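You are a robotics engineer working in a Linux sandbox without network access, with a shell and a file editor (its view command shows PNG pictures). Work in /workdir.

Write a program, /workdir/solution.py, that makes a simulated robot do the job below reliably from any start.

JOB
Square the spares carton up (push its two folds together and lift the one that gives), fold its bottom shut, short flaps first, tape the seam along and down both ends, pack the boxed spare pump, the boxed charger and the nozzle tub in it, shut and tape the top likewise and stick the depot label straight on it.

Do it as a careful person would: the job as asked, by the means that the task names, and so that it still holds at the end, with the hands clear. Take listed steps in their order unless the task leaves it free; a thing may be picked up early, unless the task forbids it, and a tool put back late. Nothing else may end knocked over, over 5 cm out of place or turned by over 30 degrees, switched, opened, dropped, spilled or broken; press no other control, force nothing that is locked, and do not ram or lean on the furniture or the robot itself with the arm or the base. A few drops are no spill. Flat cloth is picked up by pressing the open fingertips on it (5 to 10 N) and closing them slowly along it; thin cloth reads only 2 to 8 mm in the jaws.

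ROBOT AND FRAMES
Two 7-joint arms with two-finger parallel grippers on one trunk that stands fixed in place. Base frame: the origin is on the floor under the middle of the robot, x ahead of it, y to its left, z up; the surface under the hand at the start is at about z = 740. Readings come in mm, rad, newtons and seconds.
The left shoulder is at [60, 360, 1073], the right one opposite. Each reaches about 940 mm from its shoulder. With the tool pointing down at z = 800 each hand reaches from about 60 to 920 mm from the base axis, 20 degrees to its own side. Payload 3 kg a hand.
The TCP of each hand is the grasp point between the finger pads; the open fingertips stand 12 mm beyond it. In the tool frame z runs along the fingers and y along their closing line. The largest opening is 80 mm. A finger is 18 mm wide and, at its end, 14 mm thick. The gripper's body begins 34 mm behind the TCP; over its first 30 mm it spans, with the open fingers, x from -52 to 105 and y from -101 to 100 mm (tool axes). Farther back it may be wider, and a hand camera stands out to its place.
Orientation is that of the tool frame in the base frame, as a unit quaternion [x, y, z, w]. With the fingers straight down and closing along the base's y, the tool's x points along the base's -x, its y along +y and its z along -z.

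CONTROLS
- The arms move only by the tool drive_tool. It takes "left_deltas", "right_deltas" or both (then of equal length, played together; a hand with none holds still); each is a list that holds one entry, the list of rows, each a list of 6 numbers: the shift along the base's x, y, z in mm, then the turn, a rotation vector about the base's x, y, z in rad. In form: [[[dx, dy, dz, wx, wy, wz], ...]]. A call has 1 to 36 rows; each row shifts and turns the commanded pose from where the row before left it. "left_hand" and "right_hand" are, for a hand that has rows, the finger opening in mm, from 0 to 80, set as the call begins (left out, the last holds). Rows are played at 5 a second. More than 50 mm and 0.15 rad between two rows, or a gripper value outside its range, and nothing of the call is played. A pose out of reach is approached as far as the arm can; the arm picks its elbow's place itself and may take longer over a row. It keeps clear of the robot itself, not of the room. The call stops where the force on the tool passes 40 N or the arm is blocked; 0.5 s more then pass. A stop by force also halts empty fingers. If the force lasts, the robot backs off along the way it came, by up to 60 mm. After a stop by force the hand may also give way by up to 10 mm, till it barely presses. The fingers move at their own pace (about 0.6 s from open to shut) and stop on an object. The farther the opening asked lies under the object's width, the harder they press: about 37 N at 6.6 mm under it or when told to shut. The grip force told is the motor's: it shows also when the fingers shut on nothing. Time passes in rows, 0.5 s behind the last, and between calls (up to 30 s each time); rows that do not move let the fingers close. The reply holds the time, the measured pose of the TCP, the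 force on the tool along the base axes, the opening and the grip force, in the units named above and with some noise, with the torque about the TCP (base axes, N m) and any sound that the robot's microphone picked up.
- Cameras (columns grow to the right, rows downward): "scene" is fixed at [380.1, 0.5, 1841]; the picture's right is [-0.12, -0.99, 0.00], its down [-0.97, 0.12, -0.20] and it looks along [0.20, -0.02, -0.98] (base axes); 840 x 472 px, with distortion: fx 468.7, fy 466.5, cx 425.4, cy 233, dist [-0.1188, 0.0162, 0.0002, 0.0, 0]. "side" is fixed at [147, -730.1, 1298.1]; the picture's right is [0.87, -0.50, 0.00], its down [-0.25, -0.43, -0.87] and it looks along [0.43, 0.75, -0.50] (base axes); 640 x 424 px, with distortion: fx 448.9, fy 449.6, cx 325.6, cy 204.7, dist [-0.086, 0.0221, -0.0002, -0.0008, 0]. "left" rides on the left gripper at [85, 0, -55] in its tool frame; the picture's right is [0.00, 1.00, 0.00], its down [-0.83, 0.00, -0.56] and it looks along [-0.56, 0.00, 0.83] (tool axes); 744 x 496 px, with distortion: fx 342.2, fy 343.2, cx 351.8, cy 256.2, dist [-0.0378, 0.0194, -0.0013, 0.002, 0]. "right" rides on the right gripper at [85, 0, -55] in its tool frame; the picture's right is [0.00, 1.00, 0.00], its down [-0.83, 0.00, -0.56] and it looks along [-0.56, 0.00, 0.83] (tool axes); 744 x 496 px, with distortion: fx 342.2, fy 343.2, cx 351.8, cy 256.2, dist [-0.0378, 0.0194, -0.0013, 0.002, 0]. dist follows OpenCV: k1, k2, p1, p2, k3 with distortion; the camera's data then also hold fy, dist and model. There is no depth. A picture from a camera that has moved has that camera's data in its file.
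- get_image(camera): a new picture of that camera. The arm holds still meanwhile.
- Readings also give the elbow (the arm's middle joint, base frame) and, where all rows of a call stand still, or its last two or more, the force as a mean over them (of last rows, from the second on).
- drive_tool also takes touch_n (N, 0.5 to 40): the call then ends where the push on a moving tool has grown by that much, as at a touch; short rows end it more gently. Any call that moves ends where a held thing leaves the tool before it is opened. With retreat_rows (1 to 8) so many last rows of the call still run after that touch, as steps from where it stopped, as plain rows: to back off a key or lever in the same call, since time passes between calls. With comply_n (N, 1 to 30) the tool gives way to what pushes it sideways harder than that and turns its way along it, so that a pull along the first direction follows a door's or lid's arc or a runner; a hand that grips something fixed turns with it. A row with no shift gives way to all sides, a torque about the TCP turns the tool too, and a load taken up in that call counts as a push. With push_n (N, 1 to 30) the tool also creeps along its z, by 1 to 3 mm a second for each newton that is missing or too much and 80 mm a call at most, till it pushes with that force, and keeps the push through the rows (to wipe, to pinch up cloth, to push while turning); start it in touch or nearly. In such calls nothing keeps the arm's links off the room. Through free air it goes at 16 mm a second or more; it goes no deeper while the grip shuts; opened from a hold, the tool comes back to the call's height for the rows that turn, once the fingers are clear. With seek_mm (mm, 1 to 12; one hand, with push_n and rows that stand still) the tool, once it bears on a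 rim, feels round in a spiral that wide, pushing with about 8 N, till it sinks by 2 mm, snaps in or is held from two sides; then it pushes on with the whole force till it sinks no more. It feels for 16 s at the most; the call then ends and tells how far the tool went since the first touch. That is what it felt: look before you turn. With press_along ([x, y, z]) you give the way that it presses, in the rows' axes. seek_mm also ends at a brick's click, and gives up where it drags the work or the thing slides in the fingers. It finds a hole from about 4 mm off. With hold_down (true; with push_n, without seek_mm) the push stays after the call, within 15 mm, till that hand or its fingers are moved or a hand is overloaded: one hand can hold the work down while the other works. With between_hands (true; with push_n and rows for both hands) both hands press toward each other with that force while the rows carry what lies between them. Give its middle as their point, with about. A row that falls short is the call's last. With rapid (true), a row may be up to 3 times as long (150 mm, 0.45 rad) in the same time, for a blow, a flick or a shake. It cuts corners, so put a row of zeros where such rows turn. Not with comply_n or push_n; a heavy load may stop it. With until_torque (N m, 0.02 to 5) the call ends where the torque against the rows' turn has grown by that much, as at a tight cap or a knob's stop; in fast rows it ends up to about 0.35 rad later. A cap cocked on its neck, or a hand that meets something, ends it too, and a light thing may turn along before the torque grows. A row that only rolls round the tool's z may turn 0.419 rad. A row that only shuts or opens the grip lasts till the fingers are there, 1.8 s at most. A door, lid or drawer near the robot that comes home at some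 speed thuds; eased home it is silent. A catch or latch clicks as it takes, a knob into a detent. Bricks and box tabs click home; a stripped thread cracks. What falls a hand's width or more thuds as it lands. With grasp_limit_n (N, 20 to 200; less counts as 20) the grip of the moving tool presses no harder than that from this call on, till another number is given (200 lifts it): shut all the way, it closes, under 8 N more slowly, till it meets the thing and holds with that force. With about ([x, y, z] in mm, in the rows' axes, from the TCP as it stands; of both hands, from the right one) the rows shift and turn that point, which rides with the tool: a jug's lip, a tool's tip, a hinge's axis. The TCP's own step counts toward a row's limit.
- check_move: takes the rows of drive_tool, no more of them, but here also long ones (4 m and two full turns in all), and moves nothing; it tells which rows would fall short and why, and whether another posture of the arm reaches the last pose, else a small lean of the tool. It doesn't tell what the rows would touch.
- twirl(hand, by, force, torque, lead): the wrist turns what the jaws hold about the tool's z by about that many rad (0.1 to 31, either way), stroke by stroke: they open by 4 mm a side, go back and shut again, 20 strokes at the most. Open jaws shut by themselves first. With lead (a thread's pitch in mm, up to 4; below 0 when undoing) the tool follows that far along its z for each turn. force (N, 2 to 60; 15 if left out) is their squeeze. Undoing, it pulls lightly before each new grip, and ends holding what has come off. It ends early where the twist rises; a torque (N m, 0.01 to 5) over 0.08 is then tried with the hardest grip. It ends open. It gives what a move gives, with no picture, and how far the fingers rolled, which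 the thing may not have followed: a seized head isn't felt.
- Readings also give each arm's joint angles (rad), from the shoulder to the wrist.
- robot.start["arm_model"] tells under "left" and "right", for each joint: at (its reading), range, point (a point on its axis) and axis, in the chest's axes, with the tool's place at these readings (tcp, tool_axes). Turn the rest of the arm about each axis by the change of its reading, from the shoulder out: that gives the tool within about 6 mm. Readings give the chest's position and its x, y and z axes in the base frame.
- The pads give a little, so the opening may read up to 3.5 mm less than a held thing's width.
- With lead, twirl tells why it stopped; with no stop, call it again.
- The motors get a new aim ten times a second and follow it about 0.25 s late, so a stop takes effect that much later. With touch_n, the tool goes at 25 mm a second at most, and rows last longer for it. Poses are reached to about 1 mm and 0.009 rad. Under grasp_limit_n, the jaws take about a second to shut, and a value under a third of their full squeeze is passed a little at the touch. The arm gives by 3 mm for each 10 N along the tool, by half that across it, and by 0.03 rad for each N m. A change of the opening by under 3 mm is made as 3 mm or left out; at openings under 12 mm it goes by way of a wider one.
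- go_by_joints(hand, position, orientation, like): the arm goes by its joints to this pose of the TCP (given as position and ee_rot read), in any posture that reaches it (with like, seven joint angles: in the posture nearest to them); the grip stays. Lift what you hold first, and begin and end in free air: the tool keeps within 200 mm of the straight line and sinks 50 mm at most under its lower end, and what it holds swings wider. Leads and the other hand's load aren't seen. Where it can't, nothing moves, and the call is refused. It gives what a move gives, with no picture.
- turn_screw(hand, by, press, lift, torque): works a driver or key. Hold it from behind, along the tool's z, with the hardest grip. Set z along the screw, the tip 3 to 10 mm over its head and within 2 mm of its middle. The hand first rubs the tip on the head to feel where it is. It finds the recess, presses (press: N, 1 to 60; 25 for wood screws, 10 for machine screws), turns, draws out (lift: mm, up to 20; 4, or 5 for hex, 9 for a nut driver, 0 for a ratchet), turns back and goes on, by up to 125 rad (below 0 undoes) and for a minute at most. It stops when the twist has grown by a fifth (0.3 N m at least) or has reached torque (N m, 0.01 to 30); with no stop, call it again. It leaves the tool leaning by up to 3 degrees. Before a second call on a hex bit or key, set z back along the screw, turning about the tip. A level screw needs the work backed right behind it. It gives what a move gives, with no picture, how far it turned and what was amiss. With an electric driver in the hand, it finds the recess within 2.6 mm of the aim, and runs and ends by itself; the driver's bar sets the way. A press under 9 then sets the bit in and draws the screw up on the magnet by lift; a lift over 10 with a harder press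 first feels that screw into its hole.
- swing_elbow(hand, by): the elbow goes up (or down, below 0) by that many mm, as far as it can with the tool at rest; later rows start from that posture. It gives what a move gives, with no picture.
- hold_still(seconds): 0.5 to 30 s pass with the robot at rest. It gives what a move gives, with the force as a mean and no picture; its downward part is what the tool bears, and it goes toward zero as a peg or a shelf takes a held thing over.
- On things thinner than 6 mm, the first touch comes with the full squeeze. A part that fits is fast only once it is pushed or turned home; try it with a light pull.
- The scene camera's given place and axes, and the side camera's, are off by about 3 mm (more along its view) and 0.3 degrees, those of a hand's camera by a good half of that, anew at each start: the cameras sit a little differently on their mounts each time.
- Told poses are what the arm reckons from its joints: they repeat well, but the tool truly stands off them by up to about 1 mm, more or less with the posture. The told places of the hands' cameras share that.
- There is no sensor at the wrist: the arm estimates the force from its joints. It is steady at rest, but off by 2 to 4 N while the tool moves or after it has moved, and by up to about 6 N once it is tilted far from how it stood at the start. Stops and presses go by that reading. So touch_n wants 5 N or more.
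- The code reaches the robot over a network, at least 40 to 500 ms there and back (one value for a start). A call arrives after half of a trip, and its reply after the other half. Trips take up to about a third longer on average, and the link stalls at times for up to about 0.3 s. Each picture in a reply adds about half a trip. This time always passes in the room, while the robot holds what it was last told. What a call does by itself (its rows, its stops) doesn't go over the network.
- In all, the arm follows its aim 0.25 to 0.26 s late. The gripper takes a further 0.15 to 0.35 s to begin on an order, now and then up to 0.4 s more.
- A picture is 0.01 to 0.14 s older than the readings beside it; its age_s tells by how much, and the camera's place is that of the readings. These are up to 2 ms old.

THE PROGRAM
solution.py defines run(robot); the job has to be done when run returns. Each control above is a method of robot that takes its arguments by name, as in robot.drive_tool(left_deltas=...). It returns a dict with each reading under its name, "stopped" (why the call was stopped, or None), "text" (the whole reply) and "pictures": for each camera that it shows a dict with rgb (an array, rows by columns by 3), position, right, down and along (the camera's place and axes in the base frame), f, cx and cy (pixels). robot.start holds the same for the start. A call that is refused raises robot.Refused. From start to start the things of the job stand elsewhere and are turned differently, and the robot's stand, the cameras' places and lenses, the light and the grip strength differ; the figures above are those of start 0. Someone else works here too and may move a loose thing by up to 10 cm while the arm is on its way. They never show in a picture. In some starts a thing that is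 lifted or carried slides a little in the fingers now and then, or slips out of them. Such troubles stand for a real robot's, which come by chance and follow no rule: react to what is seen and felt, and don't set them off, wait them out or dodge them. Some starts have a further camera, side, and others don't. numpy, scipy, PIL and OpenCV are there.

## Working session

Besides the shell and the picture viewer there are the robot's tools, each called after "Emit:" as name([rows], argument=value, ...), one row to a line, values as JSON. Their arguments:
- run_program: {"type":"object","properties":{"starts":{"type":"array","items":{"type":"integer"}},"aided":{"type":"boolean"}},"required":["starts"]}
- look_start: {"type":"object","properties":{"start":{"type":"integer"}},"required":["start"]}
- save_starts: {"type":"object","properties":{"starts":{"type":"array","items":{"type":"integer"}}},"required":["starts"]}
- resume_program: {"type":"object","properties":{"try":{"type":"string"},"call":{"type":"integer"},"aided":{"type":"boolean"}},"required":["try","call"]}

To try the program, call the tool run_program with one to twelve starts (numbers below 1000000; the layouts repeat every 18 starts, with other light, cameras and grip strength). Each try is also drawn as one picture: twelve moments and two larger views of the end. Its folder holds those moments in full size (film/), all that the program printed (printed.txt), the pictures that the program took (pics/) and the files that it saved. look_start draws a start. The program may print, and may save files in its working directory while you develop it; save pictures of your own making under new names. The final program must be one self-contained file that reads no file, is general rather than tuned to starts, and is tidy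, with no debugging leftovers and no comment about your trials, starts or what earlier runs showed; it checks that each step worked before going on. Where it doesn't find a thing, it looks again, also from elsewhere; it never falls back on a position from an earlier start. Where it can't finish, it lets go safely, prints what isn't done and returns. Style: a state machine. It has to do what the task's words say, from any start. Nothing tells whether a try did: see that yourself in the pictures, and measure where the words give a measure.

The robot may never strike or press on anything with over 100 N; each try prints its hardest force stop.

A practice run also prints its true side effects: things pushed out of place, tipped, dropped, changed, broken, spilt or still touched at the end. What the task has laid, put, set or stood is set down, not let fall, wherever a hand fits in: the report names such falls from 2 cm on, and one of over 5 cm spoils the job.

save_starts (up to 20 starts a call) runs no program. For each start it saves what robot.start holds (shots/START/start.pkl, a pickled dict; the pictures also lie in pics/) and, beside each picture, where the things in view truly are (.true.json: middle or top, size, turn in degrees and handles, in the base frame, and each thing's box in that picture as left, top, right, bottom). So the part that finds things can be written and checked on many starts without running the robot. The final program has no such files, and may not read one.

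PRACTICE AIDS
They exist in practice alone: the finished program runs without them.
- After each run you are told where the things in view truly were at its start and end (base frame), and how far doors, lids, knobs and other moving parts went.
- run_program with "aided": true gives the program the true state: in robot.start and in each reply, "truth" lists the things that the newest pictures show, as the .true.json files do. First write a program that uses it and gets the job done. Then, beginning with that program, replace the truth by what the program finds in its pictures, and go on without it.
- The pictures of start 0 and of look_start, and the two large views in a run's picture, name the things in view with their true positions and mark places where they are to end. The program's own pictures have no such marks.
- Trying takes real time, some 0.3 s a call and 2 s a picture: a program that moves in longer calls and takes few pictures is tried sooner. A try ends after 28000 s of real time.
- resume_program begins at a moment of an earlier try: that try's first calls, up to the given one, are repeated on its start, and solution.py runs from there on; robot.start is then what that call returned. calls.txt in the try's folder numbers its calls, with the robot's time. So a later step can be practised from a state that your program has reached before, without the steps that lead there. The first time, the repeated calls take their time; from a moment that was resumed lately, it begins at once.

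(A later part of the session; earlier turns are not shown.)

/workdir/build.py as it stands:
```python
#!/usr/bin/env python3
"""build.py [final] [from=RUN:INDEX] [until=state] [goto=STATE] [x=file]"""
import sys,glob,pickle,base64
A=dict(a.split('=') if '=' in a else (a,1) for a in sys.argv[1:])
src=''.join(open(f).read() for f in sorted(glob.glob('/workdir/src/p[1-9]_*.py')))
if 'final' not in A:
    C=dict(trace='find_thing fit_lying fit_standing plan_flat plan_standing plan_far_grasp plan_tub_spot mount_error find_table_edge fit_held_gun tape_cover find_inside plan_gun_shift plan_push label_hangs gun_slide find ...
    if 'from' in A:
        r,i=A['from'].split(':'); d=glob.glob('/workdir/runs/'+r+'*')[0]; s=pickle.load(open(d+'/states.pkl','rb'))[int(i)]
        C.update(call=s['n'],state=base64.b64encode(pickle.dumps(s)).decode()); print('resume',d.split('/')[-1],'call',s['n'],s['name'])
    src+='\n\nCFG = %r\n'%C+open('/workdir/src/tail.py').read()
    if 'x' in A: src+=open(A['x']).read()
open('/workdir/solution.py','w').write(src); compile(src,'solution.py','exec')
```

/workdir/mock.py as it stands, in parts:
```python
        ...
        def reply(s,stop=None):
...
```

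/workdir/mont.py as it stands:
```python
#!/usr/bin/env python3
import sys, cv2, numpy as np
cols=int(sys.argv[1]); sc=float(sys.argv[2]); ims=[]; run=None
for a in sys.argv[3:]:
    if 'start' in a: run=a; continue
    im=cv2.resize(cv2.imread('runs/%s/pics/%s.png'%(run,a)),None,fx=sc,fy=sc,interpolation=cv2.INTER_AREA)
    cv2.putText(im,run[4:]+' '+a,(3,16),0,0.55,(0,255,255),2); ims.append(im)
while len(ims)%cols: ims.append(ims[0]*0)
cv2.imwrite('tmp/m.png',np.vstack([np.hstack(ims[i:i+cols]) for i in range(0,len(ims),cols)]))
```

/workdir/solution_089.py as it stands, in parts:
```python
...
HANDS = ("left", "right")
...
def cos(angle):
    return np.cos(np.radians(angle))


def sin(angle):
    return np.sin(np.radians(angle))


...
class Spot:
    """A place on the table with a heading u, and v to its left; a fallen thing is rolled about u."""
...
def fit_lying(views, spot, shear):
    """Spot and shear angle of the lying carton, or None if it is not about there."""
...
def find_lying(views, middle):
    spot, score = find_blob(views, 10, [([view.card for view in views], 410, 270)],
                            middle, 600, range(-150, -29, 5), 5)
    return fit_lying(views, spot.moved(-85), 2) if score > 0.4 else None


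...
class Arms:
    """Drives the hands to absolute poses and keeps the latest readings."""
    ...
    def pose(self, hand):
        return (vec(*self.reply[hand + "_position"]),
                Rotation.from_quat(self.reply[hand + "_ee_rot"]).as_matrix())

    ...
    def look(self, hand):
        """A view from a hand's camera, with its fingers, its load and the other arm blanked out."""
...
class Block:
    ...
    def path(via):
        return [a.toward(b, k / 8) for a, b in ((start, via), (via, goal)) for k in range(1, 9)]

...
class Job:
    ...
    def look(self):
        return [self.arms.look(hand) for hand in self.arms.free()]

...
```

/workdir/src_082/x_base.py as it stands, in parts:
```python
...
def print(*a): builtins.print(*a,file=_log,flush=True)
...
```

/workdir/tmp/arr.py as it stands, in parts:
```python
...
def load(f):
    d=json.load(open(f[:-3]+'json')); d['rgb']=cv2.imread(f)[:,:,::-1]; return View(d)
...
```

```bash
cd /workdir && ./mont.py 2 0.8 089_start135 041_left 041_left 052_left 077_left 099_left 102_left; ls runs/089_start135/film; grep -n -A48 -E "^def plan_flat" src/p4_plan.py; grep -n -B1 -A26 -E "^def (leeway|arm_balls|blocks_of)" src/p*.py | cut -d- -f2- | head -110
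```

```text
00_0s.png
01_42s.png
02_77s.png
03_102s.png
04_149s.png
05_216s.png
06_306s.png
07_453s.png
08_622s.png
09_730s.png
10_865s.png
11_982s.png
202:def plan_flat(things, edge, start):
203-    """A path for the flat carton to a spot square to the robot, with room at both folds."""
204-    blocks = blocks_of(things)
205-    feet = feet_of(blocks)
206-
207-    def flat_gap(spot):
208-        return replace(flat_block(spot), height=500).gap(feet)
209-
210-    def goal_cost(spot):
211-        pairs = [fold_poses(spot, 12, 2), sheared_clamp(spot, 55, 20), sheared_clamp(spot, 90, 0),
212-                 (backstop_pose(spot, 90, 5), straddle_pose(spot, 10, 15, 6))]
213-        return (crowding(pair_leeways(blocks, pairs, 50) + [flat_gap(spot) - 10])
214-                + 0.3 * abs(spot.x - work_x(edge) - 10) + 0.1 * abs(spot.y + 110))
215-
216-    goal = min(spots_around(edge, -110, -90, range(100, 201, 20), range(-140, 141, 10)), key=goal_cost)
217-
218-    def path(via):
219-        return [a.toward(b, k / 8) for a, b in ((start, via), (via, goal)) for k in range(1, 9)]
220-
221-    def path_cost(via):
222-        return (crowding([flat_gap(spot) for spot in path(via)])
223-                + 0.1 * (start.distance(via) + via.distance(goal)))
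224-
225-    vias = [Spot(x, (start.y + goal.y) / 2 + dy, start.toward(goal, share).yaw)
226-            for x in np.arange(edge + 90, max(start.x, goal.x) + 1, 15)
227-            for dy in range(-60, 61, 15) for share in (0.5, 0.25, 0.75, 0, 1)]
228-    return path(min(vias, key=path_cost))
229-
230-
231-def wrist_play(spot, rim):
232-    """Degrees left to the right wrist's stop where the tape begins; a carton askew gives more."""
233-    return 4 + 0.63 * (spot.yaw + 90) - 0.075 * (spot.y + 130) - 0.13 * (TALL_RIM - rim)
234-
235-
236-def plan_standing(things, edge, rim, here=None):
237-    """Where the carton is to stand, with room for the next work on it.
238-
239-    It stays here if that will do, or if the hands have no room to take hold of it.
240-    """
241-    blocks = blocks_of(things)
242-    if here and min(pair_leeways(blocks, [turning_clamp(here, rim - 26, 0, 5)], 64)) < 0:
243-        return here
244-    feet = feet_of(blocks)
245-    packing, leftmost = rim == LOW_RIM and "tub" in things, 90
246-    if packing:
247-        errands = [plan_grasp(name, things[name], blocks_of(things, ITEMS[:k + 1]))
248-                   for k, name in enumerate(ITEMS) if name in things]
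249-        if here and len(errands) == 1 and errands[0].gap < 4:
250-            far = plan_far_grasp(things["tub"], blocks_of(things, ITEMS))
228-
src/p1_geom.py:229:def arm_balls(hand, pose, opening):
230-    """Balls (x, y, z, radius) that fill fingers, hand and forearm; the arms are mirror images."""
231-    fingers = [(0, s * (opening / 2 + out), z, 9)
232-               for s in (-1, 1) for out, z in ((7, 3), (10, -12), (25, -28))]
233-    balls = np.vstack([HAND_BALLS, fingers]) * (1, -SIDE[hand], 1, 1)
234-    balls[:, :3] = pose[0] + balls[:, :3] @ pose[1].T
235-    wrist, elbow = arm_joints(hand, pose)
236-    back = unit(elbow - wrist)
237-    aside = SIDE[hand] * unit(np.cross(pose[1][:, 2], wrist - pose[0]))
238-    forearm = [(*(wrist + aside * a + back * b), r) for a, b, r in (
239-        (0, 0, 50), (80, 0, 52), (90, 80, 30), (52, 180, 42), (0, 220, 60), (0, 300, 60))]
240-    return np.vstack([balls, forearm])
241-
242-
-
144-
src/p4_plan.py:145:def blocks_of(things, without=()):
146-    blocks = []
147-    for name, spot in things.items():
148-        if name in without:
149-            continue
150-        if name == "gun":
151-            side, height = cos(spot.roll), 2 * GUN_RESTS[spot.roll][0]
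152-            blocks += [Block(spot.moved(-89, -15.5 * side), 65, 11, 45),
153-                       Block(spot.moved(35, 10 * side), 0, 0, height, 55),
154-                       Block(spot.moved(105, -32 * side, -27 * side), 42, 0, height - 3, 16)]
155-        elif name == "board":
156-            blocks.append(Block(spot.moved(85), 50, 350, 110))
157-        elif name == "tub":
158-            blocks.append(Block(spot, 0, 0, BOXES[name][2], BOXES[name][0] / 2))
159-        else:
160-            length, width, height = BOXES[name]
161-            blocks.append(Block(spot, length / 2, width / 2, height))
162-        if name == "label":
163-            blocks.append(Block(spot.moved(26), 59, 60, 76))
164-    return blocks
165-
166-
167-def flat_block(spot):
168-    return Block(spot.moved(85), 206, 136, 14)
169-
170-
171-def standing_block(spot, height):
-
174-
src/p4_plan.py:175:def leeway(blocks, hand, pose, opening):
176-    """The lesser of an arm's gap to the blocks and its spare reach."""
177-    balls = arm_balls(hand, pose, opening)
178-    return min([block.gap(balls) for block in blocks] + [spare_reach(hand, pose)])
179-
180-
181-def pair_leeways(blocks, pairs, opening):
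182-    return [leeway(blocks, hand, pose, opening) for pair in pairs for hand, pose in zip(HANDS, pair)]
183-
184-
185-def crowding(gaps, wanted=15):
186-    """A cost that grows as gaps shrink under the wanted size."""
187-    return float((np.maximum(wanted - np.array(gaps), 0) ** 2).sum())
188-
189-
190-def feet_of(blocks):
191-    return np.vstack([block.foot() for block in blocks])
192-
193-
194-def spots_around(x, y, yaw, xs, ys):
195-    return [Spot(x + dx, y + dy, yaw) for dx in xs for dy in ys]
196-
197-
198-def work_x(edge):
199-    return max(edge + 112, 535)
200-
201-
```

View /workdir/tmp/m.png

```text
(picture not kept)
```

```bash
cd /workdir && ./build.py until=stand_up && sed -n 116,150p src/p5_job.py && grep -n -A36 "^def fit_lying" src/p2_see.py
```

```text
            raise Trouble("the carton stands in the way")

    def sight_lying(self):
        self.arms.move(*fold_poses(self.carton, 20, 150 + 170 * sin(self.shear)),
                       left_hand=80, right_hand=80)
        found = fit_lying(self.look(), self.carton, self.shear)
        if found is None:
            self.raise_hands()
            found = first(find_lying(views, self.carton) for views in self.overviews())
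            if found:
                self.carton, self.shear = found
            raise Trouble("the carton does not lie where it did")
        self.carton, self.shear = found

    def watch_pose(self, hand):
        return end_pose(hand, self.carton, 250, self.rim + 150 + 50 * cos(self.flaps[1]))

    def sight_standing(self):
        """Measure the standing carton from both ends; gives the views."""
        for _ in range(3):
            for hand in self.arms.free():
                self.arms.travel(hand, self.watch_pose(hand), POSTURE_AT_END[hand])
            self.arms.open_free()
            views, expected = self.look(), self.carton
            found = fit_standing(views, expected, self.rim, self.flaps)
            if found and found[0].distance(expected) < 25:
                self.carton, self.flaps = found
                return views
            found = found or first(fit_standing(views, expected, self.rim, self.flaps)
                                   for views in self.overviews())
            if found is None:
                break
            self.carton, self.flaps = found
        raise Trouble("the standing carton is not in sight")

168:def fit_lying(views, spot, shear):
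169-    """Spot and shear angle of the lying carton, or None if it is not about there."""
170-    masks = [view.card for view in views]
171-    x, y, yaw, shear = fit_outline(
172-        views, masks, lambda x, y, yaw, shear: lying_panels(Spot(x, y, yaw), abs(shear)),
173-        (spot.x, spot.y, spot.yaw, shear), (8, 8, 2, 6))
174-    spot, shear = Spot(x, y, yaw), abs(shear)
175-    return (spot, shear) if filled(views, masks, lying_panels(spot, shear)) > 0.88 else None
176-
177-
178-def find_lying(views, middle):
179-    spot, score = find_blob(views, 10, [([view.card for view in views], 410, 270)],
180-                            middle, 600, range(-150, -29, 5), 5)
181-    return fit_lying(views, spot.moved(-85), 2) if score > 0.4 else None
182-
183-
184-def find_gun(views, middle, span):
185-    """The tape gun's spot, on whichever side it rests."""
186-    reds = [view.red for view in views]
187-    heads = [view.red | view.tape | view.grey for view in views]
188-    handle, score = find_blob(views, 44, [(reds, 110, 18), (reds, 110, 12), (heads, 60, 80, 124)],
189-                              middle, span + 220, range(-120, 240, 5), 3)
190-    if score < 0.4:
191-        return None
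192-    votes = [[view.votes(mask) for mask in (view.red, view.red | view.tape, view.grey)]
193-             for view in views]
194-
195-    def likeness(spot):
196-        solids, total = gun_parts(spot, GUN_HANDLE, GUN_ROLL, GUN_PLATE), 0
197-        for view, own in zip(views, votes):
198-            grip, roll, plate = (view.cover([solid]) for solid in solids)
199-            if (view.place - solids[2][0]) @ gun_frame(spot)[1][:, 2] > 0:
200-                plate &= ~roll & ~grip
201-            total += sum(map(tally, own, (grip & ~roll & ~plate, roll & ~plate, plate)))
202-        return total
203-
204-    def fitted(roll):
```

Emit:
run_program(starts=[135], aided=true)

```text
start 135: the program ran to its end; ended at 114 s after 52 calls; force stops 0; side effects: none; picture: runs/090_start135/film.png
truly, at the start (base frame, mm): spares carton middle [580.0, -140.0, 742.0], turned -94.0 degrees; boxed spare pump middle [470.0, 117.0, 763.0], turned 96.0 degrees; spares carton inside top [535.0, -137.0, 828.0], turned -94.0 degrees; boxed charger middle [584.0, 188.0, 759.0], turned 28.0 degrees; nozzle tub middle [836.0, -208.0, 759.0], turned 76.0 degrees; depot label middle [704.0, 157.0, 815.0], turned -112.0 degrees; label feeder middle [729.0, 148.0, 777.0], turned -112.0 degrees; spares carton back bottom flap middle [474.0, -303.0, 752.0], turned to 0.0 degrees (shut 90.0, open 0.0); spares carton front bottom flap middle [486.0, -134.0, 742.0], turned to 0.0 degrees (shut 90.0, open 0.0); spares carton right bottom flap middle [476.0, -339.0, 745.0], turned to -0.0 degrees (shut 90.0, open 0.0); spares carton back wall middle [568.0, -310.0, 752.0], turned to 178.0 degrees (shut 90.0, open 0.0); spares carton left bottom flap middle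 [493.0, -99.0, 749.0], turned to 0.0 degrees (shut 90.0, open 0.0); spares carton right wall middle [565.0, -345.0, 745.0], turned to 2.0 degrees (shut 90.0, open 0.0); spares carton left wall middle [582.0, -105.0, 749.0], turned to 2.0 degrees (shut 90.0, open 0.0); spares carton back top flap middle [661.0, -317.0, 752.0], turned to 0.0 degrees (shut 90.0, open 0.0); spares carton right top flap middle [655.0, -351.0, 745.0], turned to -0.0 degrees (shut 90.0, open 0.0)
truly, at the end (base frame, mm): spares carton middle [552.0, -148.0, 742.0], turned -90.0 degrees; boxed spare pump middle [470.0, 117.0, 763.0], turned 96.0 degrees; spares carton inside top [507.0, -148.0, 828.0], turned -90.0 degrees; boxed charger middle [584.0, 188.0, 759.0], turned 28.0 degrees; nozzle tub middle [786.0, -208.0, 759.0], turned 76.0 degrees; depot label middle [704.0, 157.0, 815.0], turned -112.0 degrees; spares carton left wall middle [552.0, -72.0, 817.0], turned to 57.8 degrees (shut 90.0, open 0.0); spares carton left top flap middle [642.0, -73.0, 817.0], turned to 0.0 degrees (shut 90.0, open 0.0); spares carton left bottom flap middle [462.0, -72.0, 817.0], turned to 0.3 degrees (shut 90.0, open 0.0); spares carton back wall middle [551.0, -239.0, 889.0], turned to 122.2 degrees (shut 90.0, open 0.0); spares carton right wall middle [551.0, -315.0, 815.0], turned to 57.8 degrees (shut 90.0, open 0.0); spares carton back top flap middle [645.0, -239.0, 889.0], turned to 0.0 degrees (shut 90.0, open 0.0); spares carton back bottom flap middle [457.0, -238.0, 889.0], turned to 0.0 degrees (shut 90.0, open 0.0); spares carton right bottom flap middle [461.0, -315.0, 815.0], turned to 0.0 degrees (shut 90.0, open 0.0); spares carton right top flap middle [641.0, -316.0, 815.0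], turned to 0.0 degrees (shut 90.0, open 0.0); red tape gun middle [647.0, -566.0, 769.0], turned 2.0 degrees
truly, parts that move: spares carton back bottom flap turns from 90 (shut) to 0 (open) degrees: 0 at the start, 0 to 0 on the way, 0 at the end; spares carton front bottom flap turns from 90 (shut) to 0 (open) degrees: 0 at the start, 0 to 0.1 on the way, 0 at the end; spares carton right bottom flap turns from 90 (shut) to 0 (open) degrees: -0 at the start, -0 to -0 on the way, 0 at the end; spares carton back wall turns from 90 (shut) to 0 (open) degrees: 178 at the start, 50.6 to 178 on the way, 122.2 at the end; spares carton left bottom flap turns from 90 (shut) to 0 (open) degrees: 0 at the start, 0 to 0.3 on the way, 0.3 at the end; spares carton right wall turns from 90 (shut) to 0 (open) degrees: 2 at the start, 2 to 129.4 on the way, 57.8 at the end; spares carton left wall turns from 90 (shut) to 0 (open) degrees: 2 at the start, 2 to 129.4 on the way, 57.8 at the end; spares carton back top flap turns from 90 (shut) to 0 (open) degrees: 0 at the start, 0 to 0 on the way, 0 at the end
```

```bash
cd /workdir && cp solution_089.py solution.py && grep -v "^  >.*plan_\(far\|standing\|tub\)" runs/090_start135/log.txt | sed -E 's/\| q .*//' | cut -c1-200 | head -90
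```

```text
== 0 survey call 0 grip 0.0
#1 3s overviews:4 L(639,130,1164) f(1,1,-1) w80.1 R(466,-231,1072) f(0,0,0) w80.1 | C(580,-140,742) y-94 t0 lw=2 
#2 6s overviews:4 L(639,130,1164) f(0,1,-1) w80.1 R(639,-370,1164) f(-1,0,-1) w80.1 | C(580,-140,742) y-94 t0 
  >3 mount_error  [-1.2  1.5 -0.2] 0.2s
  >4 mount_error  [-2.  0. -1.] 0.2s
  >4 find_table_edge carton 368.00 ('(580,-140,742)', -94.0, 0) 0.0s
  >4 fit_lying carton S(579.9,-139.9,-94.2) 1.49 ('(580,-140,742)', -94.0, 0) 0.1s
  >4 find_thing pump S(470.8,119.1,-84.0) ('(470,117,763)', 96.0, 0) 2.1s
  >4 find_thing charger S(584.2,190.3,28.5) ('(584,188,759)', 28.0, 0) 1.8s
  >4 find_thing tub S(834.6,-206.0,0.0) ('(836,-208,759)', 76.0, 0) 0.0s
  >4 find_thing gun S(648.6,-566.0,3.0) ('(647,-566,769)', 2.0, 0) 1.1s
  >4 find_thing label S(705.1,159.8,-21.5) ('(704,157,815)', -112.0, 0) 2.2s
== 1 arrange call 4 grip 0.1
#5 19s sight_lying:1 L(590,10,908) f(1,0,0) w80.1 R(557,-458,909) f(0,1,1) w80.1 | C(580,-140,742) y-94 t0 lw=2 
  >7 fit_lying carton S(579.1,-140.9,-94.2) 1.79 ('(580,-140,742)', -94.0, 0) 0.1s
  >7 plan_flat  S(553.6,-156.4,-90.8) S(551.8,-157.6,-90.5) S(549.9,-158.8,-90.3) S(548.0,-160.0,-90.0) 1.9s
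#8 24s arrange:9 L(580,-121,778) f(-1,1,0) w80.1 R(561,-396,778) f(0,0,2) w80.1 | C(580,-140,742) y-94 t0 lw=2 
#9 25s arrange:10 L(580,-122,765) f(-5,6,17) w80.1 R(561,-396,764) f(-4,-1,18) w80.1 | C(580,-141,742) y-94 t0 lw=2 
#10 29s arrange:11 L(554,-138,766) f(7,10,15) w79.2 R(552,-413,764) f(6,6,15) w79.4 | C(557,-156,742) y-91 t0 lw=2 
#11 30s arrange:13 L(547,-141,872) f(0,0,-1) w80.1 R(548,-416,873) f(0,0,0) w80.1 | C(553,-158,742) y-90 t0 lw=2 
#12 32s sight_lying:1 L(546,-10,908) f(1,-1,1) w80.1 R(548,-479,910) f(0,1,1) w80.1 | C(553,-158,742) y-90 t0 lw=2 
  >14 fit_lying carton S(552.2,-158.7,-90.4) 1.89 ('(553,-158,742)', -90.0, 0) 0.1s
== 2 fetch_tub call 14 grip 0.0
#15 35s raise_hand:3 L(547,-11,1000) f(0,0,0) w80.1 R(548,-479,909) f(0,0,1) w80.1 | C(553,-158,742) y-90 t0 lw=2 
#16 36s raise_hand:3 L(547,-11,1000) f(1,-1,-1) w80.1 R(548,-479,999) f(-1,-2,-1) w80.1 | C(553,-158,742) y-90 t0 lw=2 
#17 38s park:1 L(494,450,1135) f(1,0,-1) w80.1 R(548,-479,999) f(-1,0,1) w80.1 | C(553,-158,742) y-90 t0 lw=2 
#18 41s hover:3 L(494,450,1134) f(1,1,0) w80.1 R(652,-242,1010) f(1,-1,2) w80.1 | C(553,-158,742) y-90 t0 lw=2 
#19 43s hover:4 L(493,450,1134) f(1,1,-1) w80.1 R(798,-213,877) f(1,0,2) w72.1 | C(553,-158,742) y-90 t0 lw=2 
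  >20 find_thing tub S(834.7,-208.5,0.0) ('(836,-208,759)', 76.0, 0) 0.0s
#21 46s fetch_tub:24 L(494,450,1134) f(1,2,-2) w80.1 R(834,-208,769) f(0,0,2) w72.1 | C(553,-158,742) y-90 t0 lw=2 
#22 48s fetch_tub:25 L(494,450,1134) f(1,1,-1) w80.1 R(834,-208,768) f(0,0,2) w48.8 | C(553,-158,742) y-90 t0 lw=2 
#23 49s fetch_tub:25 L(494,450,1134) f(1,1,-2) w80.1 R(834,-208,768) f(0,0,2) w48.8 | C(553,-158,742) y-90 t0 lw=2 
#24 51s fetch_tub:27 L(494,450,1134) f(1,0,-2) w80.1 R(784,-208,769) f(0,-1,2) w48.8 | C(553,-158,742) y-90 t0 lw=2 
#25 52s fetch_tub:29 L(494,450,1134) f(1,0,-1) w80.1 R(784,-208,769) f(1,-1,2) w71.7 | C(553,-158,742) y-90 t0 lw=2 
#26 54s fetch_tub:29 L(494,450,1134) f(1,1,-2) w80.1 R(784,-208,769) f(1,-1,2) w71.7 | C(553,-158,742) y-90 t0 lw=2 
#27 55s fetch_tub:30 L(494,450,1134) f(0,1,-1) w80.1 R(747,-215,878) f(-1,-1,1) w71.7 | C(553,-158,742) y-90 t0 lw=2 
  >28 find_thing tub S(784.3,-208.1,0.0) ('(786,-208,759)', 76.0, 0) 0.0s
#29 57s fetch_tub:32 L(494,450,1134) f(1,1,0) w80.1 R(667,-215,1008) f(0,0,2) w71.7 | C(553,-158,742) y-90 t0 lw=2 
#30 62s park:1 L(494,450,1134) f(0,2,1) w80.1 R(494,-450,1134) f(0,1,-1) w71.7 | C(553,-158,742) y-90 t0 
== 3 square_up call 30 grip 0.2
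#31 67s sight_lying:1 L(552,-9,907) f(0,1,-1) w80.1 R(550,-477,910) f(0,1,1) w79.7 | C(553,-158,742) y-90 t0 lw=2 
  >33 fit_lying carton S(551.7,-159.0,-90.3) 1.85 ('(553,-158,742)', -90.0, 0) 0.1s
#34 69s push_folds:9 L(552,-19,773) f(0,1,0) w40.0 R(551,-467,775) f(-1,1,0) w39.8 | C(553,-158,742) y-90 t0 lw=2 
#35 72s push_folds:11 L(554,-30,754) f(1,23,6) w40.0 R(550,-455,766) f(-1,-23,1) w39.8 | C(553,-158,742) y-90 t0 lw=5 
#36 76s push_folds:13 L(552,-10,757) f(-2,4,6) w40.0 R(550,-366,900) f(-1,-5,1) w39.8 | C(552,-150,743) y-90 t1 lw=58 
#37 79s push_folds:14 L(552,-27,754) f(0,4,3) w40.0 R(550,-450,785) f(-1,-4,2) w39.8 | C(552,-156,742) y-90 t0 lw=11 
#38 80s push_folds:15 L(551,-29,754) f(2,1,0) w40.0 R(550,-463,785) f(0,1,1) w39.8 | C(552,-157,742) y-90 t0 lw=11 
#39 82s sight_lying:1 L(551,-8,937) f(0,0,0) w80.1 R(550,-477,940) f(0,0,0) w79.7 | C(552,-157,742) y-90 t0 lw=11 
  >41 fit_lying carton S(551.5,-158.4,-90.3) 12.07 ('(552,-157,742)', -90.0, 0) 0.1s
#42 87s lift_fold:3 L(551,-19,812) f(1,0,1) w40.0 R(550,-421,853) f(0,-1,0) w79.7 | C(552,-157,742) y-90 t0 lw=11 
#43 89s lift_fold:5 L(552,-18,754) f(-2,1,1) w40.0 R(550,-420,790) f(-1,0,0) w79.7 | C(552,-157,742) y-90 t0 lw=11 
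#44 96s lift_fold:6 L(552,21,755) f(1,5,1) w40.0 R(550,-240,918) f(-2,-5,2) w80.1 | C(551,-154,742) y-90 t0 lw=90 
#45 97s lift_fold:9 L(552,21,755) f(2,4,0) w40.0 R(550,-241,917) f(-5,-4,15) w80.1 | C(552,-154,742) y-90 t0 lw=90 
#46 99s lift_fold:10 L(552,194,1032) f(0,0,0) w40.0 R(550,-240,917) f(-4,-2,14) w80.1 | C(552,-154,742) y-90 t0 lw=91 
#47 103s lift_fold:12 L(552,194,1032) f(-1,1,-2) w40.0 R(550,-142,882) f(-1,-3,1) w79.7 | C(551,-149,742) y-91 t0 lw=129 
#48 106s lift_fold:13 L(552,194,1032) f(-1,1,-2) w40.0 R(549,-337,892) f(-1,-1,1) w79.7 | C(552,-148,742) y-90 t0 lw=57 
#49 109s lift_fold:15 L(552,194,1032) f(0,1,-1) w40.0 R(548,-387,997) f(1,-1,0) w79.7 | C(552,-148,742) y-90 t0 lw=57 
#50 114s sight_lying:1 L(553,-5,1046) f(0,0,0) w80.1 R(549,-477,1047) f(0,1,1) w79.7 | C(552,-148,742) y-90 t0 lw=57 
  >52 fit_lying carton S(552.2,-151.1,-90.5) 56.81 ('(552,-148,742)', -90.0, 0) 0.1s
== 4 stand_up call 52 grip 0.1
```

```bash
cd /workdir; grep -l "SQUARE_UP: stopped" runs/*/printed.txt; echo; grep -h "lift_fold:5" runs/08[2-9]*/log.txt runs/07*/log.txt 2>/dev/null | sed -E 's/ R\(.*//' | awk '{print $4,$5}' | sed -E 's/L\([0-9-]+,[0-9-]+,/z(/; s/f\([0-9-]+,[0-9-]+,/fz(/' | sort | uniq -c | sort -rn | head -14; sed -n 459,596p src/p5_job.py; sed -n 698,810p src/p5_job.py
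```

```text
runs/074_start101/printed.txt
runs/074_start108/printed.txt
runs/089_start135/printed.txt

      8 z(754) fz(1)
      7 z(754) fz(2)
      7 z(754) fz(0)
      5 z(753) fz(1)
      5 z(753) fz(0)
      4 z(754) fz(-1)
      4 z(753) fz(2)
      3 z(755) fz(-1)
      2 z(755) fz(0)
      2 z(753) fz(3)
      1 z(760) fz(16)
      1 z(755) fz(2)
      1 z(755) fz(1)
      1 z(755) fz(-2)
    def take_gun(self):
        arms = self.arms

        def hover(grasp):
            arms.travel("right", shifted(grasp.pose, UP * 300), POSTURE_OVER_GUN)
            arms.move(right=shifted(grasp.pose, UP * 120), right_hand=80)

        pose = self.approach("gun", lambda spot: Grasp("right", gun_grasp(spot)), hover).pose
        self.gun_home = self.things["gun"]
        arms.move(right=shifted(pose, UP * 50), right_hand=50)
        arms.move(right=pose, step=12)
        arms.take("right", "gun")
        self.taken = "gun"
        arms.move(right=shifted(pose, UP * 20), step=5)
        arms.move(right=gun_route(self.gun_home, self.carton), step=20)
        return State.TAPE

    def roller(self, a, height, slant):
        return taping_pose(self.carton, a, self.rim + 3 + height, slant)

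    def check_gun(self):
        if gun_slide(self.arms.look("right"), self.arms.pose("right")) > 14:
            raise Trouble("the gun has slid in the fingers")

    def tape(self):
        """Lay one strip: up the right end, along the seam and down the left end."""
        arms, spot, top = self.arms, self.carton, self.rim + 3
        tail = 56 if self.rim == TALL_RIM else 46
        self.check_gun()
        self.check_unmoved("left")
        holding = [top_pose("left", spot, a, top + height, 11, corner=9)
                   for a, height in ((-450, 250), (-250, 140), (-110, 110), (-95, 60), (-95, -8))]
        arms.travel("left", shifted(holding[1], UP * 30), (*POSTURE_DOWN[:6], -0.8))
        try:
            arms.move(left=holding[2:4], left_hand=80)
            arms.move(left=[shifted(holding[4], UP * up) for up in (24, 17, 12, 8, 4, 0)], step=12)
            self.begin_strip(tail)
        finally:
            arms.move(left=holding[3::-1], step=25)
        arms.move(right=[self.roller(a, 7, slant) for a, slant in (
            (0, 160), (-60, 146), (-108, 130), (-112, 115))], step=10, swing=0.05)
        arms.call("swing_elbow", hand="right", by=400)
        with arms.carrying():
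            arms.move(left=self.crossing()[1:5], step=25)
        try:
            arms.move(left=self.crossing()[5], step=5)
            self.end_strip(tail)
        finally:
            with suppress(Trouble):
                arms.move(right=self.roller(-195, -tail, 125), step=10)
            self.uncross()
        return State.RETURN_GUN

    def crossing(self):
        """The left hand's way over the gun, to hold the flaps down behind it."""
        return [crossed_pose(self.carton, a, b, self.rim + height, lean) for a, b, height, lean in (
            (-520, 0, 253, 8), (-400, 45, 253, 8), (-150, 60, 243, 8), (0, 20, 163, 8),
            (0, 0, 23, -8), (0, 0, -8, -8))]

    def uncross(self):
        if self.arms.distance("left", self.crossing()[0]) > 50:
            self.arms.move(left=self.crossing()[4::-1], step=25)

    def begin_strip(self, tail):
        """Press the tape's end on the right wall and roll it up over the edge."""
        arms, roller = self.arms, self.roller
        arms.move(right=[roller(190, 20 - tail, 185), roller(160, -tail, 212)], step=20, swing=0.06)
        self.check_gun()
        arms.move(right=roller(142, -tail, 212), step=10)
        wall = self.press_roller(lambda a: roller(a, sag(a) - tail, 212), 142, -1)
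        arms.move(right=roller(wall, -22, 212), step=4)
        arms.move(right=roller(wall, -6, 195), step=4, swing=0.04)
        arms.move(right=[roller(wall - 2, 2, 190), roller(wall - 8, 7, 185), roller(105, 7, 174)],
                  step=3, swing=0.04)
        arms.move(right=[roller(90, 7, 167), roller(65, 7, 167)], step=6, swing=0.04)

    def end_strip(self, tail):
        """Roll the tape down the left wall and tip the blade into it until it snaps."""
        arms, roller = self.arms, self.roller

        def roll(*path, **options):
            try:
                arms.move(right=list(path), **options)
            except Stopped:
                if "snap" not in arms.heard:
                    self.uncross()
                    arms.move(right=path[-1], **options)

        self.flaps, arms.heard = SHUT_FLAPS, ""
        roll(roller(-128, 8, 115), roller(-142, 8, 115), roller(-144, -16, 118), step=5)
        wall = self.press_roller(lambda a: roller(a, -16, 118), -144, 1)
        roll(roller(wall, sag(wall) - tail - 2, 118), step=3)
        for slant in range(136, 149, 4):
            if "snap" not in arms.heard:
                roll(roller(wall - 2, sag(wall) - tail - 2, slant), swing=0.05)

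    def press_roller(self, pose_at, a, way):
        """Advance the roller along the carton until it presses on the wall; gives where."""
        arms = self.arms
        arms.pause()
        rest, width = arms.force("right"), arms.width("right")
        for _ in range(18):
            a += 2.5 * way
            arms.move(right=[pose_at(a)] * 3)
            push = (rest - arms.force("right")) @ self.carton.u * way
            if push + 2.5 * (arms.width("right") - width) > 9:
                return a
        raise Trouble("the roller does not meet the carton")

    def return_gun(self):
        """Bring the gun back over the carton and lay it where it lay."""
        arms, pose = self.arms, gun_grasp(self.gun_home)
        if not self.holds("gun"):
            raise Dropped("the gun is no longer in the hand")
        route = gun_route(self.gun_home, self.carton) + [
            self.roller(*stage) for stage in ((210, 50, 185), (110, 60, 178), (0, 70, 171),
                                              (-100, 80, 160), (-195, 40, 130))]
        nearest = np.argmin([arms.distance("right", stage) for stage in route])
        arms.move(right=route[nearest::-1] + [shifted(pose, UP * 30)], step=25)
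        with suppress(Stopped):
            arms.move(right=pose, step=6)
        arms.grip("right", 50)
        arms.move(right=shifted(pose, UP * 300), right_hand=80)
        spot = find_thing("gun", [arms.look("right")], self.gun_home, 110)
        if spot is None or spot.roll or spot.distance(self.gun_home) > 30:
            raise Trouble("the gun has not come to lie in its place")
        self.taken = None
        return State.CHECK_TAPE

    def check_tape(self):
        views = self.sight_standing()
        if min(self.flaps[1:]) < 70 or tape_cover(views, self.carton, self.rim).min() < 0.3:
            raise Trouble("no strip runs along the seam and down both ends yet")
        self.finish()
        return State.PLACE

    # ---- a fallen gun

    def hover(self, grasp, height):
        """Bring the open hand over a thing, with the other one out of its way."""
        self.park(HANDS[grasp.hand == "left"])
        self.arms.travel(grasp.hand, shifted(grasp.pose, UP * (height + 100)),
                         (*POSTURE_DOWN[:6], -np.radians(grasp.yaw) * SIDE[grasp.hand]))
        self.arms.move_one(grasp.hand, shifted(grasp.pose, UP * height), 76)

    def inside(self, a, height, lean=0):
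        return inside_pose(self.carton, a, height, lean)

    def pack(self):
        """Lift the next item over the open flaps and stow it."""
        arms, name = self.arms, first(item for item in ITEMS if item in self.things)
        blocks = blocks_of(self.things, [name]) + [standing_block(self.carton, LOW_RIM + FLAP)]
        if name == "tub" and plan_grasp(name, self.things[name], blocks).gap < 4:
            return State.FETCH_TUB
        for _ in range(3):
            grasp = self.approach(name, lambda spot: plan_grasp(name, spot, blocks),
                                  lambda grasp: self.hover(grasp, 110))
            if leeway(blocks, grasp.hand, grasp.pose, 76) > 2:
                break
            self.push_free(name, grasp, blocks)
        else:
            raise Trouble(f"there is no room to take the {name}")
        hand = grasp.hand
        arms.move_one(hand, shifted(grasp.pose, UP * 30), step=15)
        arms.move_one(hand, grasp.pose, step=2, touch_n=12)
        arms.take(hand, name, limit=20)
        self.taken = name
        start, end = Spot(*grasp.pose[0][:2], grasp.yaw), self.carton.moved(0, 17, 90)
        carry = [start.toward(end, k) for k in np.linspace(0, 1, 7)[1:]]
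        with arms.carrying():
            arms.move_one(hand, (start.at(height=OVER_FLAPS), grasp.pose[1]), step=20)
            arms.move_one(hand, [(spot.at(height=OVER_FLAPS), downward(spot.yaw, 8)) for spot in carry])
            self.check_unmoved(hand)
            self.set_down(hand, name)
        return self.stow(hand, name)

    def push_free(self, name, grasp, blocks):
        start, end, goal = plan_push(name, self.things[name], grasp, blocks, self.edge)
        self.raise_hand(grasp.hand)
        if start.gap < 0:
            raise Trouble(f"there is no room to push the {name} free")
        self.hover(start, 110)
        self.arms.grip(grasp.hand, 0)
        self.arms.move_one(grasp.hand, [start.pose, end.pose], step=10)
        self.things[name] = goal
        self.arms.move_one(grasp.hand, shifted(end.pose, unit(start.pose[0] - end.pose[0]) * 10))
        self.raise_hand(grasp.hand)

    def set_down(self, hand, name):
        side, tip, offset = STOWAGE[name]
        _, width, height = BOXES[name]
        floor = height - 1.5 + width / 2 * sin(tip)
        self.arms.move_one(hand, self.inside(0, floor + 25), step=15)
        self.arms.move_one(hand, self.inside(side * offset, floor + 12, side * tip), step=6, swing=0.05)
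        self.arms.move_one(hand, self.inside(side * offset, floor + 1, side * tip), step=3)

    def stow(self, hand, name):
        """Let go of an item in the carton and push it to its end, to leave room for the next."""
        arms, inside = self.arms, self.inside
        side, tip, offset = STOWAGE[name]
        _, width, height = BOXES[name]
        arms.grip(hand, width + 14)
        arms.move_one(hand, inside(side * (offset - 6), height + 32, side * tip), step=8)
        if side:
            arms.move_one(hand, inside(-24 * side, height + 32, -10 * side), 0, step=8, swing=0.05)
            arms.move_one(hand, [inside(-24 * side, height, -10 * side),
                                 inside(10 * side, height - 4)], step=5, swing=0.04)
            for opening in (30, 55, 78):
                arms.move_one(hand, arms.aim[hand], opening)
        arms.move_one(hand, [inside(0, 80), inside(0, OVER_FLAPS)], 76, step=18)
        if find_inside(arms.look(hand), name, self.carton) is None:
            raise Trouble(f"the {name} is not seen in the carton")
        return self.packed(name)

    def packed(self, name):
        del self.things[name]
        self.taken = None
        self.finish()
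        self.sight_standing()
        return State.PLACE

    def repack(self):
        """Look for a lost item in the carton first; if it is there, lift it out and stow it anew."""
        arms, inside, name = self.arms, self.inside, self.taken

        def hover():
            self.park("left")
            arms.travel("right", inside(0, OVER_FLAPS + 30), POSTURE_DOWN)

        hover()
        spot = find_inside(arms.look("right"), name, self.carton) or self.search(name)
        a, b, _ = self.carton.to_own(spot.at())
        if abs(a) > HALF_LENGTH or abs(b) > HALF_WIDTH:
            self.taken = None
            self.sight_standing()
            return State.PLACE
        if abs(a) > 48:
            return self.packed(name)
        hover()
        height, a = BOXES[name][2], np.clip(a, -24, 24)
        lean = np.interp(a, (-24, -14, 14, 24), (-10, 0, 0, 10))
        arms.move(right=[inside(0, height + 45), inside(a, height + 25, lean)], right_hand=80, step=15)
        arms.move(right=inside(a, height + abs(lean) / 2, lean), step=4)
        arms.take("right", name, limit=20)
        with arms.carrying():
            arms.move(right=[inside(0, height + 25), inside(0, height + LOW_RIM)], step=10)
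            self.set_down("right", name)
        return self.stow("right", name)

    # ---- labelling
```

```bash
cd /workdir && for s in 101 108; do echo == $s; grep -B2 -m2 "STOP" runs/074_start$s/log.txt | sed -E 's/\| q .*//' | cut -c1-190; done; grep -H "lift_fold:5" runs/0[78]*/log.txt | grep -E "L\([0-9-]+,[0-9-]+,760" | cut -c1-170; grep -n -E "height=2\b|, 2\)|, 2,|, 4\)|, 3\)" src/p4_plan.py src/p5_job.py | head -20; sed -n 354,405p src/p5_job.py
```

```text
== 101
#65 132s lift_fold:5 L(525,-42,760) f(-7,6,16) w39.4 R(521,-436,792) f(-1,-2,0) w79.9 | C(523,-170,742) y-90 t0 lw=10 
#66 139s lift_fold:6 L(528,1,757) f(-1,2,0) w40.0 R(524,-274,931) f(-2,-4,5) w79.9 | C(524,-162,742) y-90 t0 lw=80 
!STOP stopped in row 30 (right hand): the force on the tool passed its limit at 40 N (the readings are from after the stop); the commanded pose is now the m
== 108
#27 57s lift_fold:5 L(480,54,753) f(0,1,1) w40.1 R(474,-339,789) f(-2,-1,0) w79.9 | C(476,-78,742) y-91 t0 lw=12 
#28 61s lift_fold:6 L(480,54,753) f(0,2,0) w40.1 R(474,-272,878) f(-2,-4,2) w79.9 | C(475,-77,743) y-91 t0 lw=48 
!STOP stopped in row 17 (left hand): the force on the tool passed its limit at 40 N (the readings are from after the stop); the commanded pose is now the me
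--
#220 492s pack:17 L(475,335,772) f(0,2,0) w47.3 R(494,-450,1134) f(0,0,-1) w79.9 | C(626,-172,792) y-90 t90 lbf=89 lw=89 
#221 494s pack:22 L(475,336,852) f(-1,1,0) w20.9 R(494,-450,1134) f(-1,-1,-1) w79.9 | C(626,-172,792) y-90 t90 lw=89 rbf=89 
!STOP stopped in row 5 (left hand): the held thing left the tool; the commanded pose is now the measured one
runs/074_start101/log.txt:#65 132s lift_fold:5 L(525,-42,760) f(-7,6,16) w39.4 R(521,-436,792) f(-1,-2,0) w79.9 | C(523,-170,742) y-90 t0 lw=10 | q [0.39, 0.74, 0.31, 1.9
src/p4_plan.py:31:def backstop_pose(spot, shear, gap=0, height=2):
src/p4_plan.py:211:        pairs = [fold_poses(spot, 12, 2), sheared_clamp(spot, 55, 20), sheared_clamp(spot, 90, 0),
src/p5_job.py:254:        self.arms.move(*press(self.carton, 4), step=5)
src/p5_job.py:255:        self.arms.move_both([press(spot, 4) for spot in path], step=10, swing=0.03)
src/p5_job.py:329:        arms.move_both([fold_poses(spot, 9, 2), fold_poses(spot, -12, 2),
src/p5_job.py:330:                        fold_poses(spot, -12, 2, lift=10)], step=4)
src/p5_job.py:439:            arms.move(right=[across_short(8, 7, 35), across_short(0, 18, 2)], step=8)
src/p5_job.py:531:        arms.move(right=[roller(wall - 2, 2, 190), roller(wall - 8, 7, 185), roller(105, 7, 174)],
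src/p5_job.py:551:        for slant in range(136, 149, 4):
    def stand_up(self):
        """Squeeze the carton square between the hands and stand it on its top flaps."""
        arms, spot = self.arms, self.carton
        goal = plan_standing(self.things, self.edge, TALL_RIM)
        for hand, pose in zip(HANDS, sheared_clamp(spot, self.shear, 80, 170)):
            arms.travel(hand, pose, (*POSTURE_AT_END[hand][:6], -0.2))
        arms.move_both([sheared_clamp(spot, self.shear, 35, 60), sheared_clamp(spot, self.shear, 20)],
                       left_hand=44, right_hand=44)
        arms.move_both([sheared_clamp(spot, shear, 1) for shear in np.linspace(self.shear, 90, 6)],
                       step=8)
        arms.move(*sheared_clamp(spot, 90, -6), step=3)
        self.check_squeeze()
        start, end = spot.moved(0, -4), goal.moved(0, 45.5)
        with arms.carrying():
            arms.move(*sheared_clamp(spot, 90, -6, 72), step=15)
            arms.move_both([clamp_poses(start.toward(end, k), 208, 90 * k - 45, HALF_LENGTH - 6, 14)
                            for k in np.linspace(0, 1, 25)])
            arms.move(*stood_clamp(goal, -6, 14), step=12)
            arms.move(*stood_clamp(goal, -6), step=3)
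        self.carton, self.rim = goal, TALL_RIM
        self.finish()
        arms.move(*stood_clamp(goal, 10), step=3)
        arms.move_both([stood_clamp(goal, 18, 40), stood_clamp(goal.moved(0, -50), 90, 200)])
        self.sight_standing()
        return State.PLACE

    def check_squeeze(self):
        squeeze = (self.arms.force("right") - self.arms.force("left")) @ self.carton.u / 2
        if squeeze < 4:
            raise Trouble("the carton is not felt between the hands")

    def place(self):
        """Shift the standing carton between the hands if the next work needs it elsewhere."""
        arms, spot, height = self.arms, self.carton, self.rim - 26
        goal = plan_standing(self.things, self.edge, self.rim, spot)
        if goal != spot:
            arms.move_both([turning_clamp(spot, height + up, 0, gap)
                            for up, gap in ((170, 80), (40, 18), (0, 12))],
                           step=15, left_hand=64, right_hand=64)
            arms.move(*turning_clamp(spot, height, 0, -7.5), step=4)
            self.check_squeeze()
            arms.move_both([turning_clamp(spot.toward(goal, k), height + 7, 0, -7.5)
                            for k in np.linspace(0, 1, 9)], step=8)
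            self.carton = goal
            arms.move_both([turning_clamp(goal, height, 0, gap) for gap in (-7.5, 8)], step=3)
            arms.move_both([turning_clamp(goal, height + up, 0, gap)
                            for up, gap in ((40, 18), (170, 80))], step=20)
            self.sight_standing()
        return State.RESTORE_GUN if self.taken == "gun" else self.to_do[0][1]

    # ---- folding
```

```bash
cd /workdir; cat vw.py | head -40; sed -n 1,40p tails.py; grep -B6 -m1 "lift_fold:5 L(525,-42,760" runs/074_start101/log.txt | sed -E 's/\| q .*//' | cut -c1-190
```

```text
import sys,glob,pickle,time
exec(''.join(open(f).read() for f in sorted(glob.glob('/workdir/src/p[1-5]_*.py'))))
def raw(run):
    out={}
    for fn in sorted(glob.glob('/workdir/runs/'+run+'/views*.pkl')):
        f=open(fn,'rb')
        while True:
            try: n,h,w,p=pickle.load(f)
            except EOFError: break
            out[n]=dict(p,hand=h,where=w)
    C={}
    for n in sorted(out):
        p=out[n]
        if 'cast' not in p:
            if p['hand'] not in C: C[p['hand']]=colour_cast(mk(p),p['pose'],p['width'])
            p['cast']=C[p['hand']]
    return out
def mk(p):
    v=View(dict(p,rgb=cv2.imdecode(p['rgb'],1)),0,p.get('cast',0)); v.clear=cv2.imdecode(p['clear'],0); v.pose=p['pose']; return v
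def V(run,n): return mk(raw(run)[n])
def states(run): return pickle.load(open('/workdir/runs/'+run+'/states.pkl','rb'))
def show(vs,cols=3,scale=.6,out='/workdir/tmp/m.png'):
    ims=[cv2.resize((v if isinstance(v,np.ndarray) else v.rgb[:,:,::-1]).astype(np.uint8),None,fx=scale,fy=scale,interpolation=cv2.INTER_AREA) for v in vs]
    cols=min(cols,len(ims)); ims+=[ims[0]*0]*(-len(ims)%cols); cv2.imwrite(out,np.vstack([np.hstack(ims[i:i+cols]) for i in range(0,len(ims),cols)]))
if __name__=='__main__':
    R=raw(sys.argv[1]); show([mk(R[int(n)]) for n in sys.argv[2:]])
#!/usr/bin/env python3
import sys, glob, cv2, json, numpy as np
from solution_081 import *
runs = sorted(glob.glob('runs/%s*' % sys.argv[1]), key=lambda r:int(r.split('start')[1]))
def load(f):
    d=json.load(open(f[:-3]+'json')); d['rgb']=cv2.imread(f)[:,:,::-1]; return View(d)
tiles=[]
for r in runs:
    calls=[l.split()[-1] for l in open(r+'/calls.txt')]
    pics=[p for p in sorted(glob.glob(r+'/pics/*.png')) if '/000_' not in p]
    idx=[i for i,c in enumerate(calls) if c=='get_image']
    if 'swing_elbow' not in calls: continue
    sw=calls.index('swing_elbow')
    k=next(k for k in range(len(idx)-1) if idx[k]>sw and idx[k+1]==idx[k]+1 and 'left' in pics[k] and calls[idx[k]-1]=='drive_tool')
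    out=[]; row=[]
    for fs,rim in ((pics[k:k+2],TALL_RIM),(pics[-2:],LOW_RIM)):
        vs=[load(f) for f in fs]
        mid=(vs[0].place+vs[1].place)/2; d=vs[1].place-vs[0].place
        f=fit_standing(vs,Spot(mid[0],mid[1],np.degrees(np.arctan2(d[1],d[0]))),rim,(90,90,90))
        if not f: out.append(None); continue
        sp=f[0]
        for v,s in zip(vs,(-1,1)):
            a=(sp.at(s*HALF_LENGTH,-60,rim+3),-UP,sp.v,(110,120))
            t=v.flatten(v.tone,*a); dd=t[:,48:72].mean(1)-t[:,5:25].mean(1)
            on=dd>0.5*np.median(dd[10:25])
            n=10
            while n<110 and on[n]: n+=1
            out.append(n); row.append(v.flatten(v.rgb,*a)[:,:,::-1]*1.6)
    print(r[5:],'bottom L/R, top(+bottom) L/R',out)
    while len(row)<4: row.append(row[0]*0)
    im=np.hstack(row).clip(0,255).astype(np.uint8).copy(); cv2.putText(im,r.split('start')[1],(3,100),0,0.5,(0,255,255),1); tiles.append(im)
while len(tiles)%3: tiles.append(tiles[0]*0)
cv2.imwrite('tmp/m.png',np.vstack([np.hstack(tiles[i:i+3]) for i in range(0,len(tiles),3)]))
#58 118s push_folds:13 L(526,-22,757) f(-2,3,6) w40.0 R(522,-376,900) f(0,-7,2) w40.0 | C(523,-164,742) y-91 t0 lw=60 
#59 121s push_folds:14 L(525,-38,754) f(0,7,2) w40.0 R(521,-462,786) f(0,-6,2) w40.0 | C(524,-167,742) y-90 t0 lw=12 
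#60 122s push_folds:15 L(525,-41,754) f(0,1,0) w40.0 R(521,-474,785) f(0,-2,-1) w40.0 | C(523,-170,742) y-90 t0 lw=11 
#61 124s sight_lying:1 L(525,-20,937) f(0,0,0) w79.9 R(521,-488,940) f(-1,0,0) w79.9 | C(523,-170,742) y-90 t0 lw=11 
  >63 fit_lying carton S(524.0,-172.7,-90.4) 12.74 ('(523,-170,742)', -90.0, 0) 0.1s
#64 130s lift_fold:3 L(525,-42,811) f(-1,0,-1) w40.0 R(522,-435,856) f(-1,0,0) w79.9 | C(523,-170,742) y-90 t0 lw=11 
#65 132s lift_fold:5 L(525,-42,760) f(-7,6,16) w39.4 R(521,-436,792) f(-1,-2,0) w79.9 | C(523,-170,742) y-90 t0 lw=10 
```

```bash
cd /workdir; cat > tmp/refit.py <<'E'
import sys, glob, json, cv2, numpy as np
sys.path.insert(0,'/workdir')
from solution_089 import *
r='/workdir/runs/089_start135/pics/'
def pic(n):
    d=json.load(open(r+n+'.json')); d['rgb']=cv2.imread(r+n+'.png')[:,:,::-1].copy(); return d
def pose_of(d):
    C=np.array([d['right'],d['down'],d['along']]).T
    a=np.arctan2(0.56,0.83)
    T=np.array([[0,1,0],[-np.cos(a),0,-np.sin(a)],[-np.sin(a),0,np.cos(a)]]).T
    R=C@T.T
    return np.array(d['position'])-R@np.array([85,0,-55.]),R
class Rb:
    start=None
A=Arms.__new__(Arms); A.flaws={}; A.held={}
def views(l,rr):
    P={'left':pic(l+'_left'),'right':pic(rr+'_right')}
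    A.reply={}
    for h,d in P.items():
        p,R=pose_of(d); A.reply[h+'_position']=p; A.reply[h+'_ee_rot']=Rotation.from_matrix(R).as_quat(); A.reply[h+'_gripper_width']=80
    class R_:
        def get_image(s,camera): return {'pictures':{camera:P[camera]}}
    A.robot=R_()
    return [A.look(h) for h in HANDS]
v=views('004','005'); print(A.flaws)
s,sh=find_lying(v,Spot(620,-150)); print(s,sh)
for l,rr in (('008','009'),('017','018'),('041','042'),('052','053'),('074','075'),('077','078'),('099','100'),('102','103')):
    v=views(l,rr)
    if l=='017': s=Spot(548,-160,-90)
    if l=='052': sh=12
    s,sh=fit_lying(v,s,sh); print(l,'%.1f %.1f %.1f shear %.1f'%(s.x,s.y,s.yaw,sh),'L',A.pose('left')[0].round(1), 'left only:', ['%.1f %.1f'%(q[0].y,q[1]) for q in [fit_lying(v[:1],s,sh)] if q])
E
python3 tmp/refit.py; python3 - <<'E'
import cv2,numpy as np
ims=[cv2.imread('/workdir/runs/089_start135/film/'+f) for f in ('02_77s.png','04_149s.png')]
print(ims[0].shape); cv2.imwrite('/workdir/tmp/m.png',np.hstack(ims))
E
```

```text
{'left': [array([-0.75,  1.5 , -0.75]), array([-0.03927176,  0.        ,  0.05108591])], 'right': [array([-1.9, -0.3, -0.8]), array([0.05937964, 0.        , 0.007647  ])]}
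Spot(x=579.6989526271645, y=-140.31853819585348, yaw=-94.18656254034798, roll=0) 1.2322223782406685
008 579.4 -141.3 -94.2 shear 2.1 L [590.2   9.  907.5] left only: ['-143.7 1.4']
017 552.8 -158.8 -90.5 shear 2.0 L [547.  -10.3 909.5] left only: ['-160.5 1.3']
041 553.0 -158.1 -90.6 shear 1.7 L [554.1  -9.9 908.2] left only: ['-161.7 1.3']
052 552.5 -160.3 -90.4 shear 12.3 L [554.1  -8.6 937.7] left only: ['-163.0 11.4']
074 552.4 -159.4 -90.4 shear 12.2 L [554.  -10.4 937.4] left only: ['-163.1 11.3']
077 552.1 -159.2 -90.4 shear 12.0 L [553.8  -9.7 937.7] left only: ['-161.9 11.1']
099 552.2 -159.8 -90.5 shear 12.1 L [552.2 -10.4 937.6] left only: ['-162.4 11.3']
102 552.2 -159.6 -90.3 shear 11.9 L [551.3 -10.1 938.1] left only: ['-163.3 11.0']
(400, 640, 3)
```

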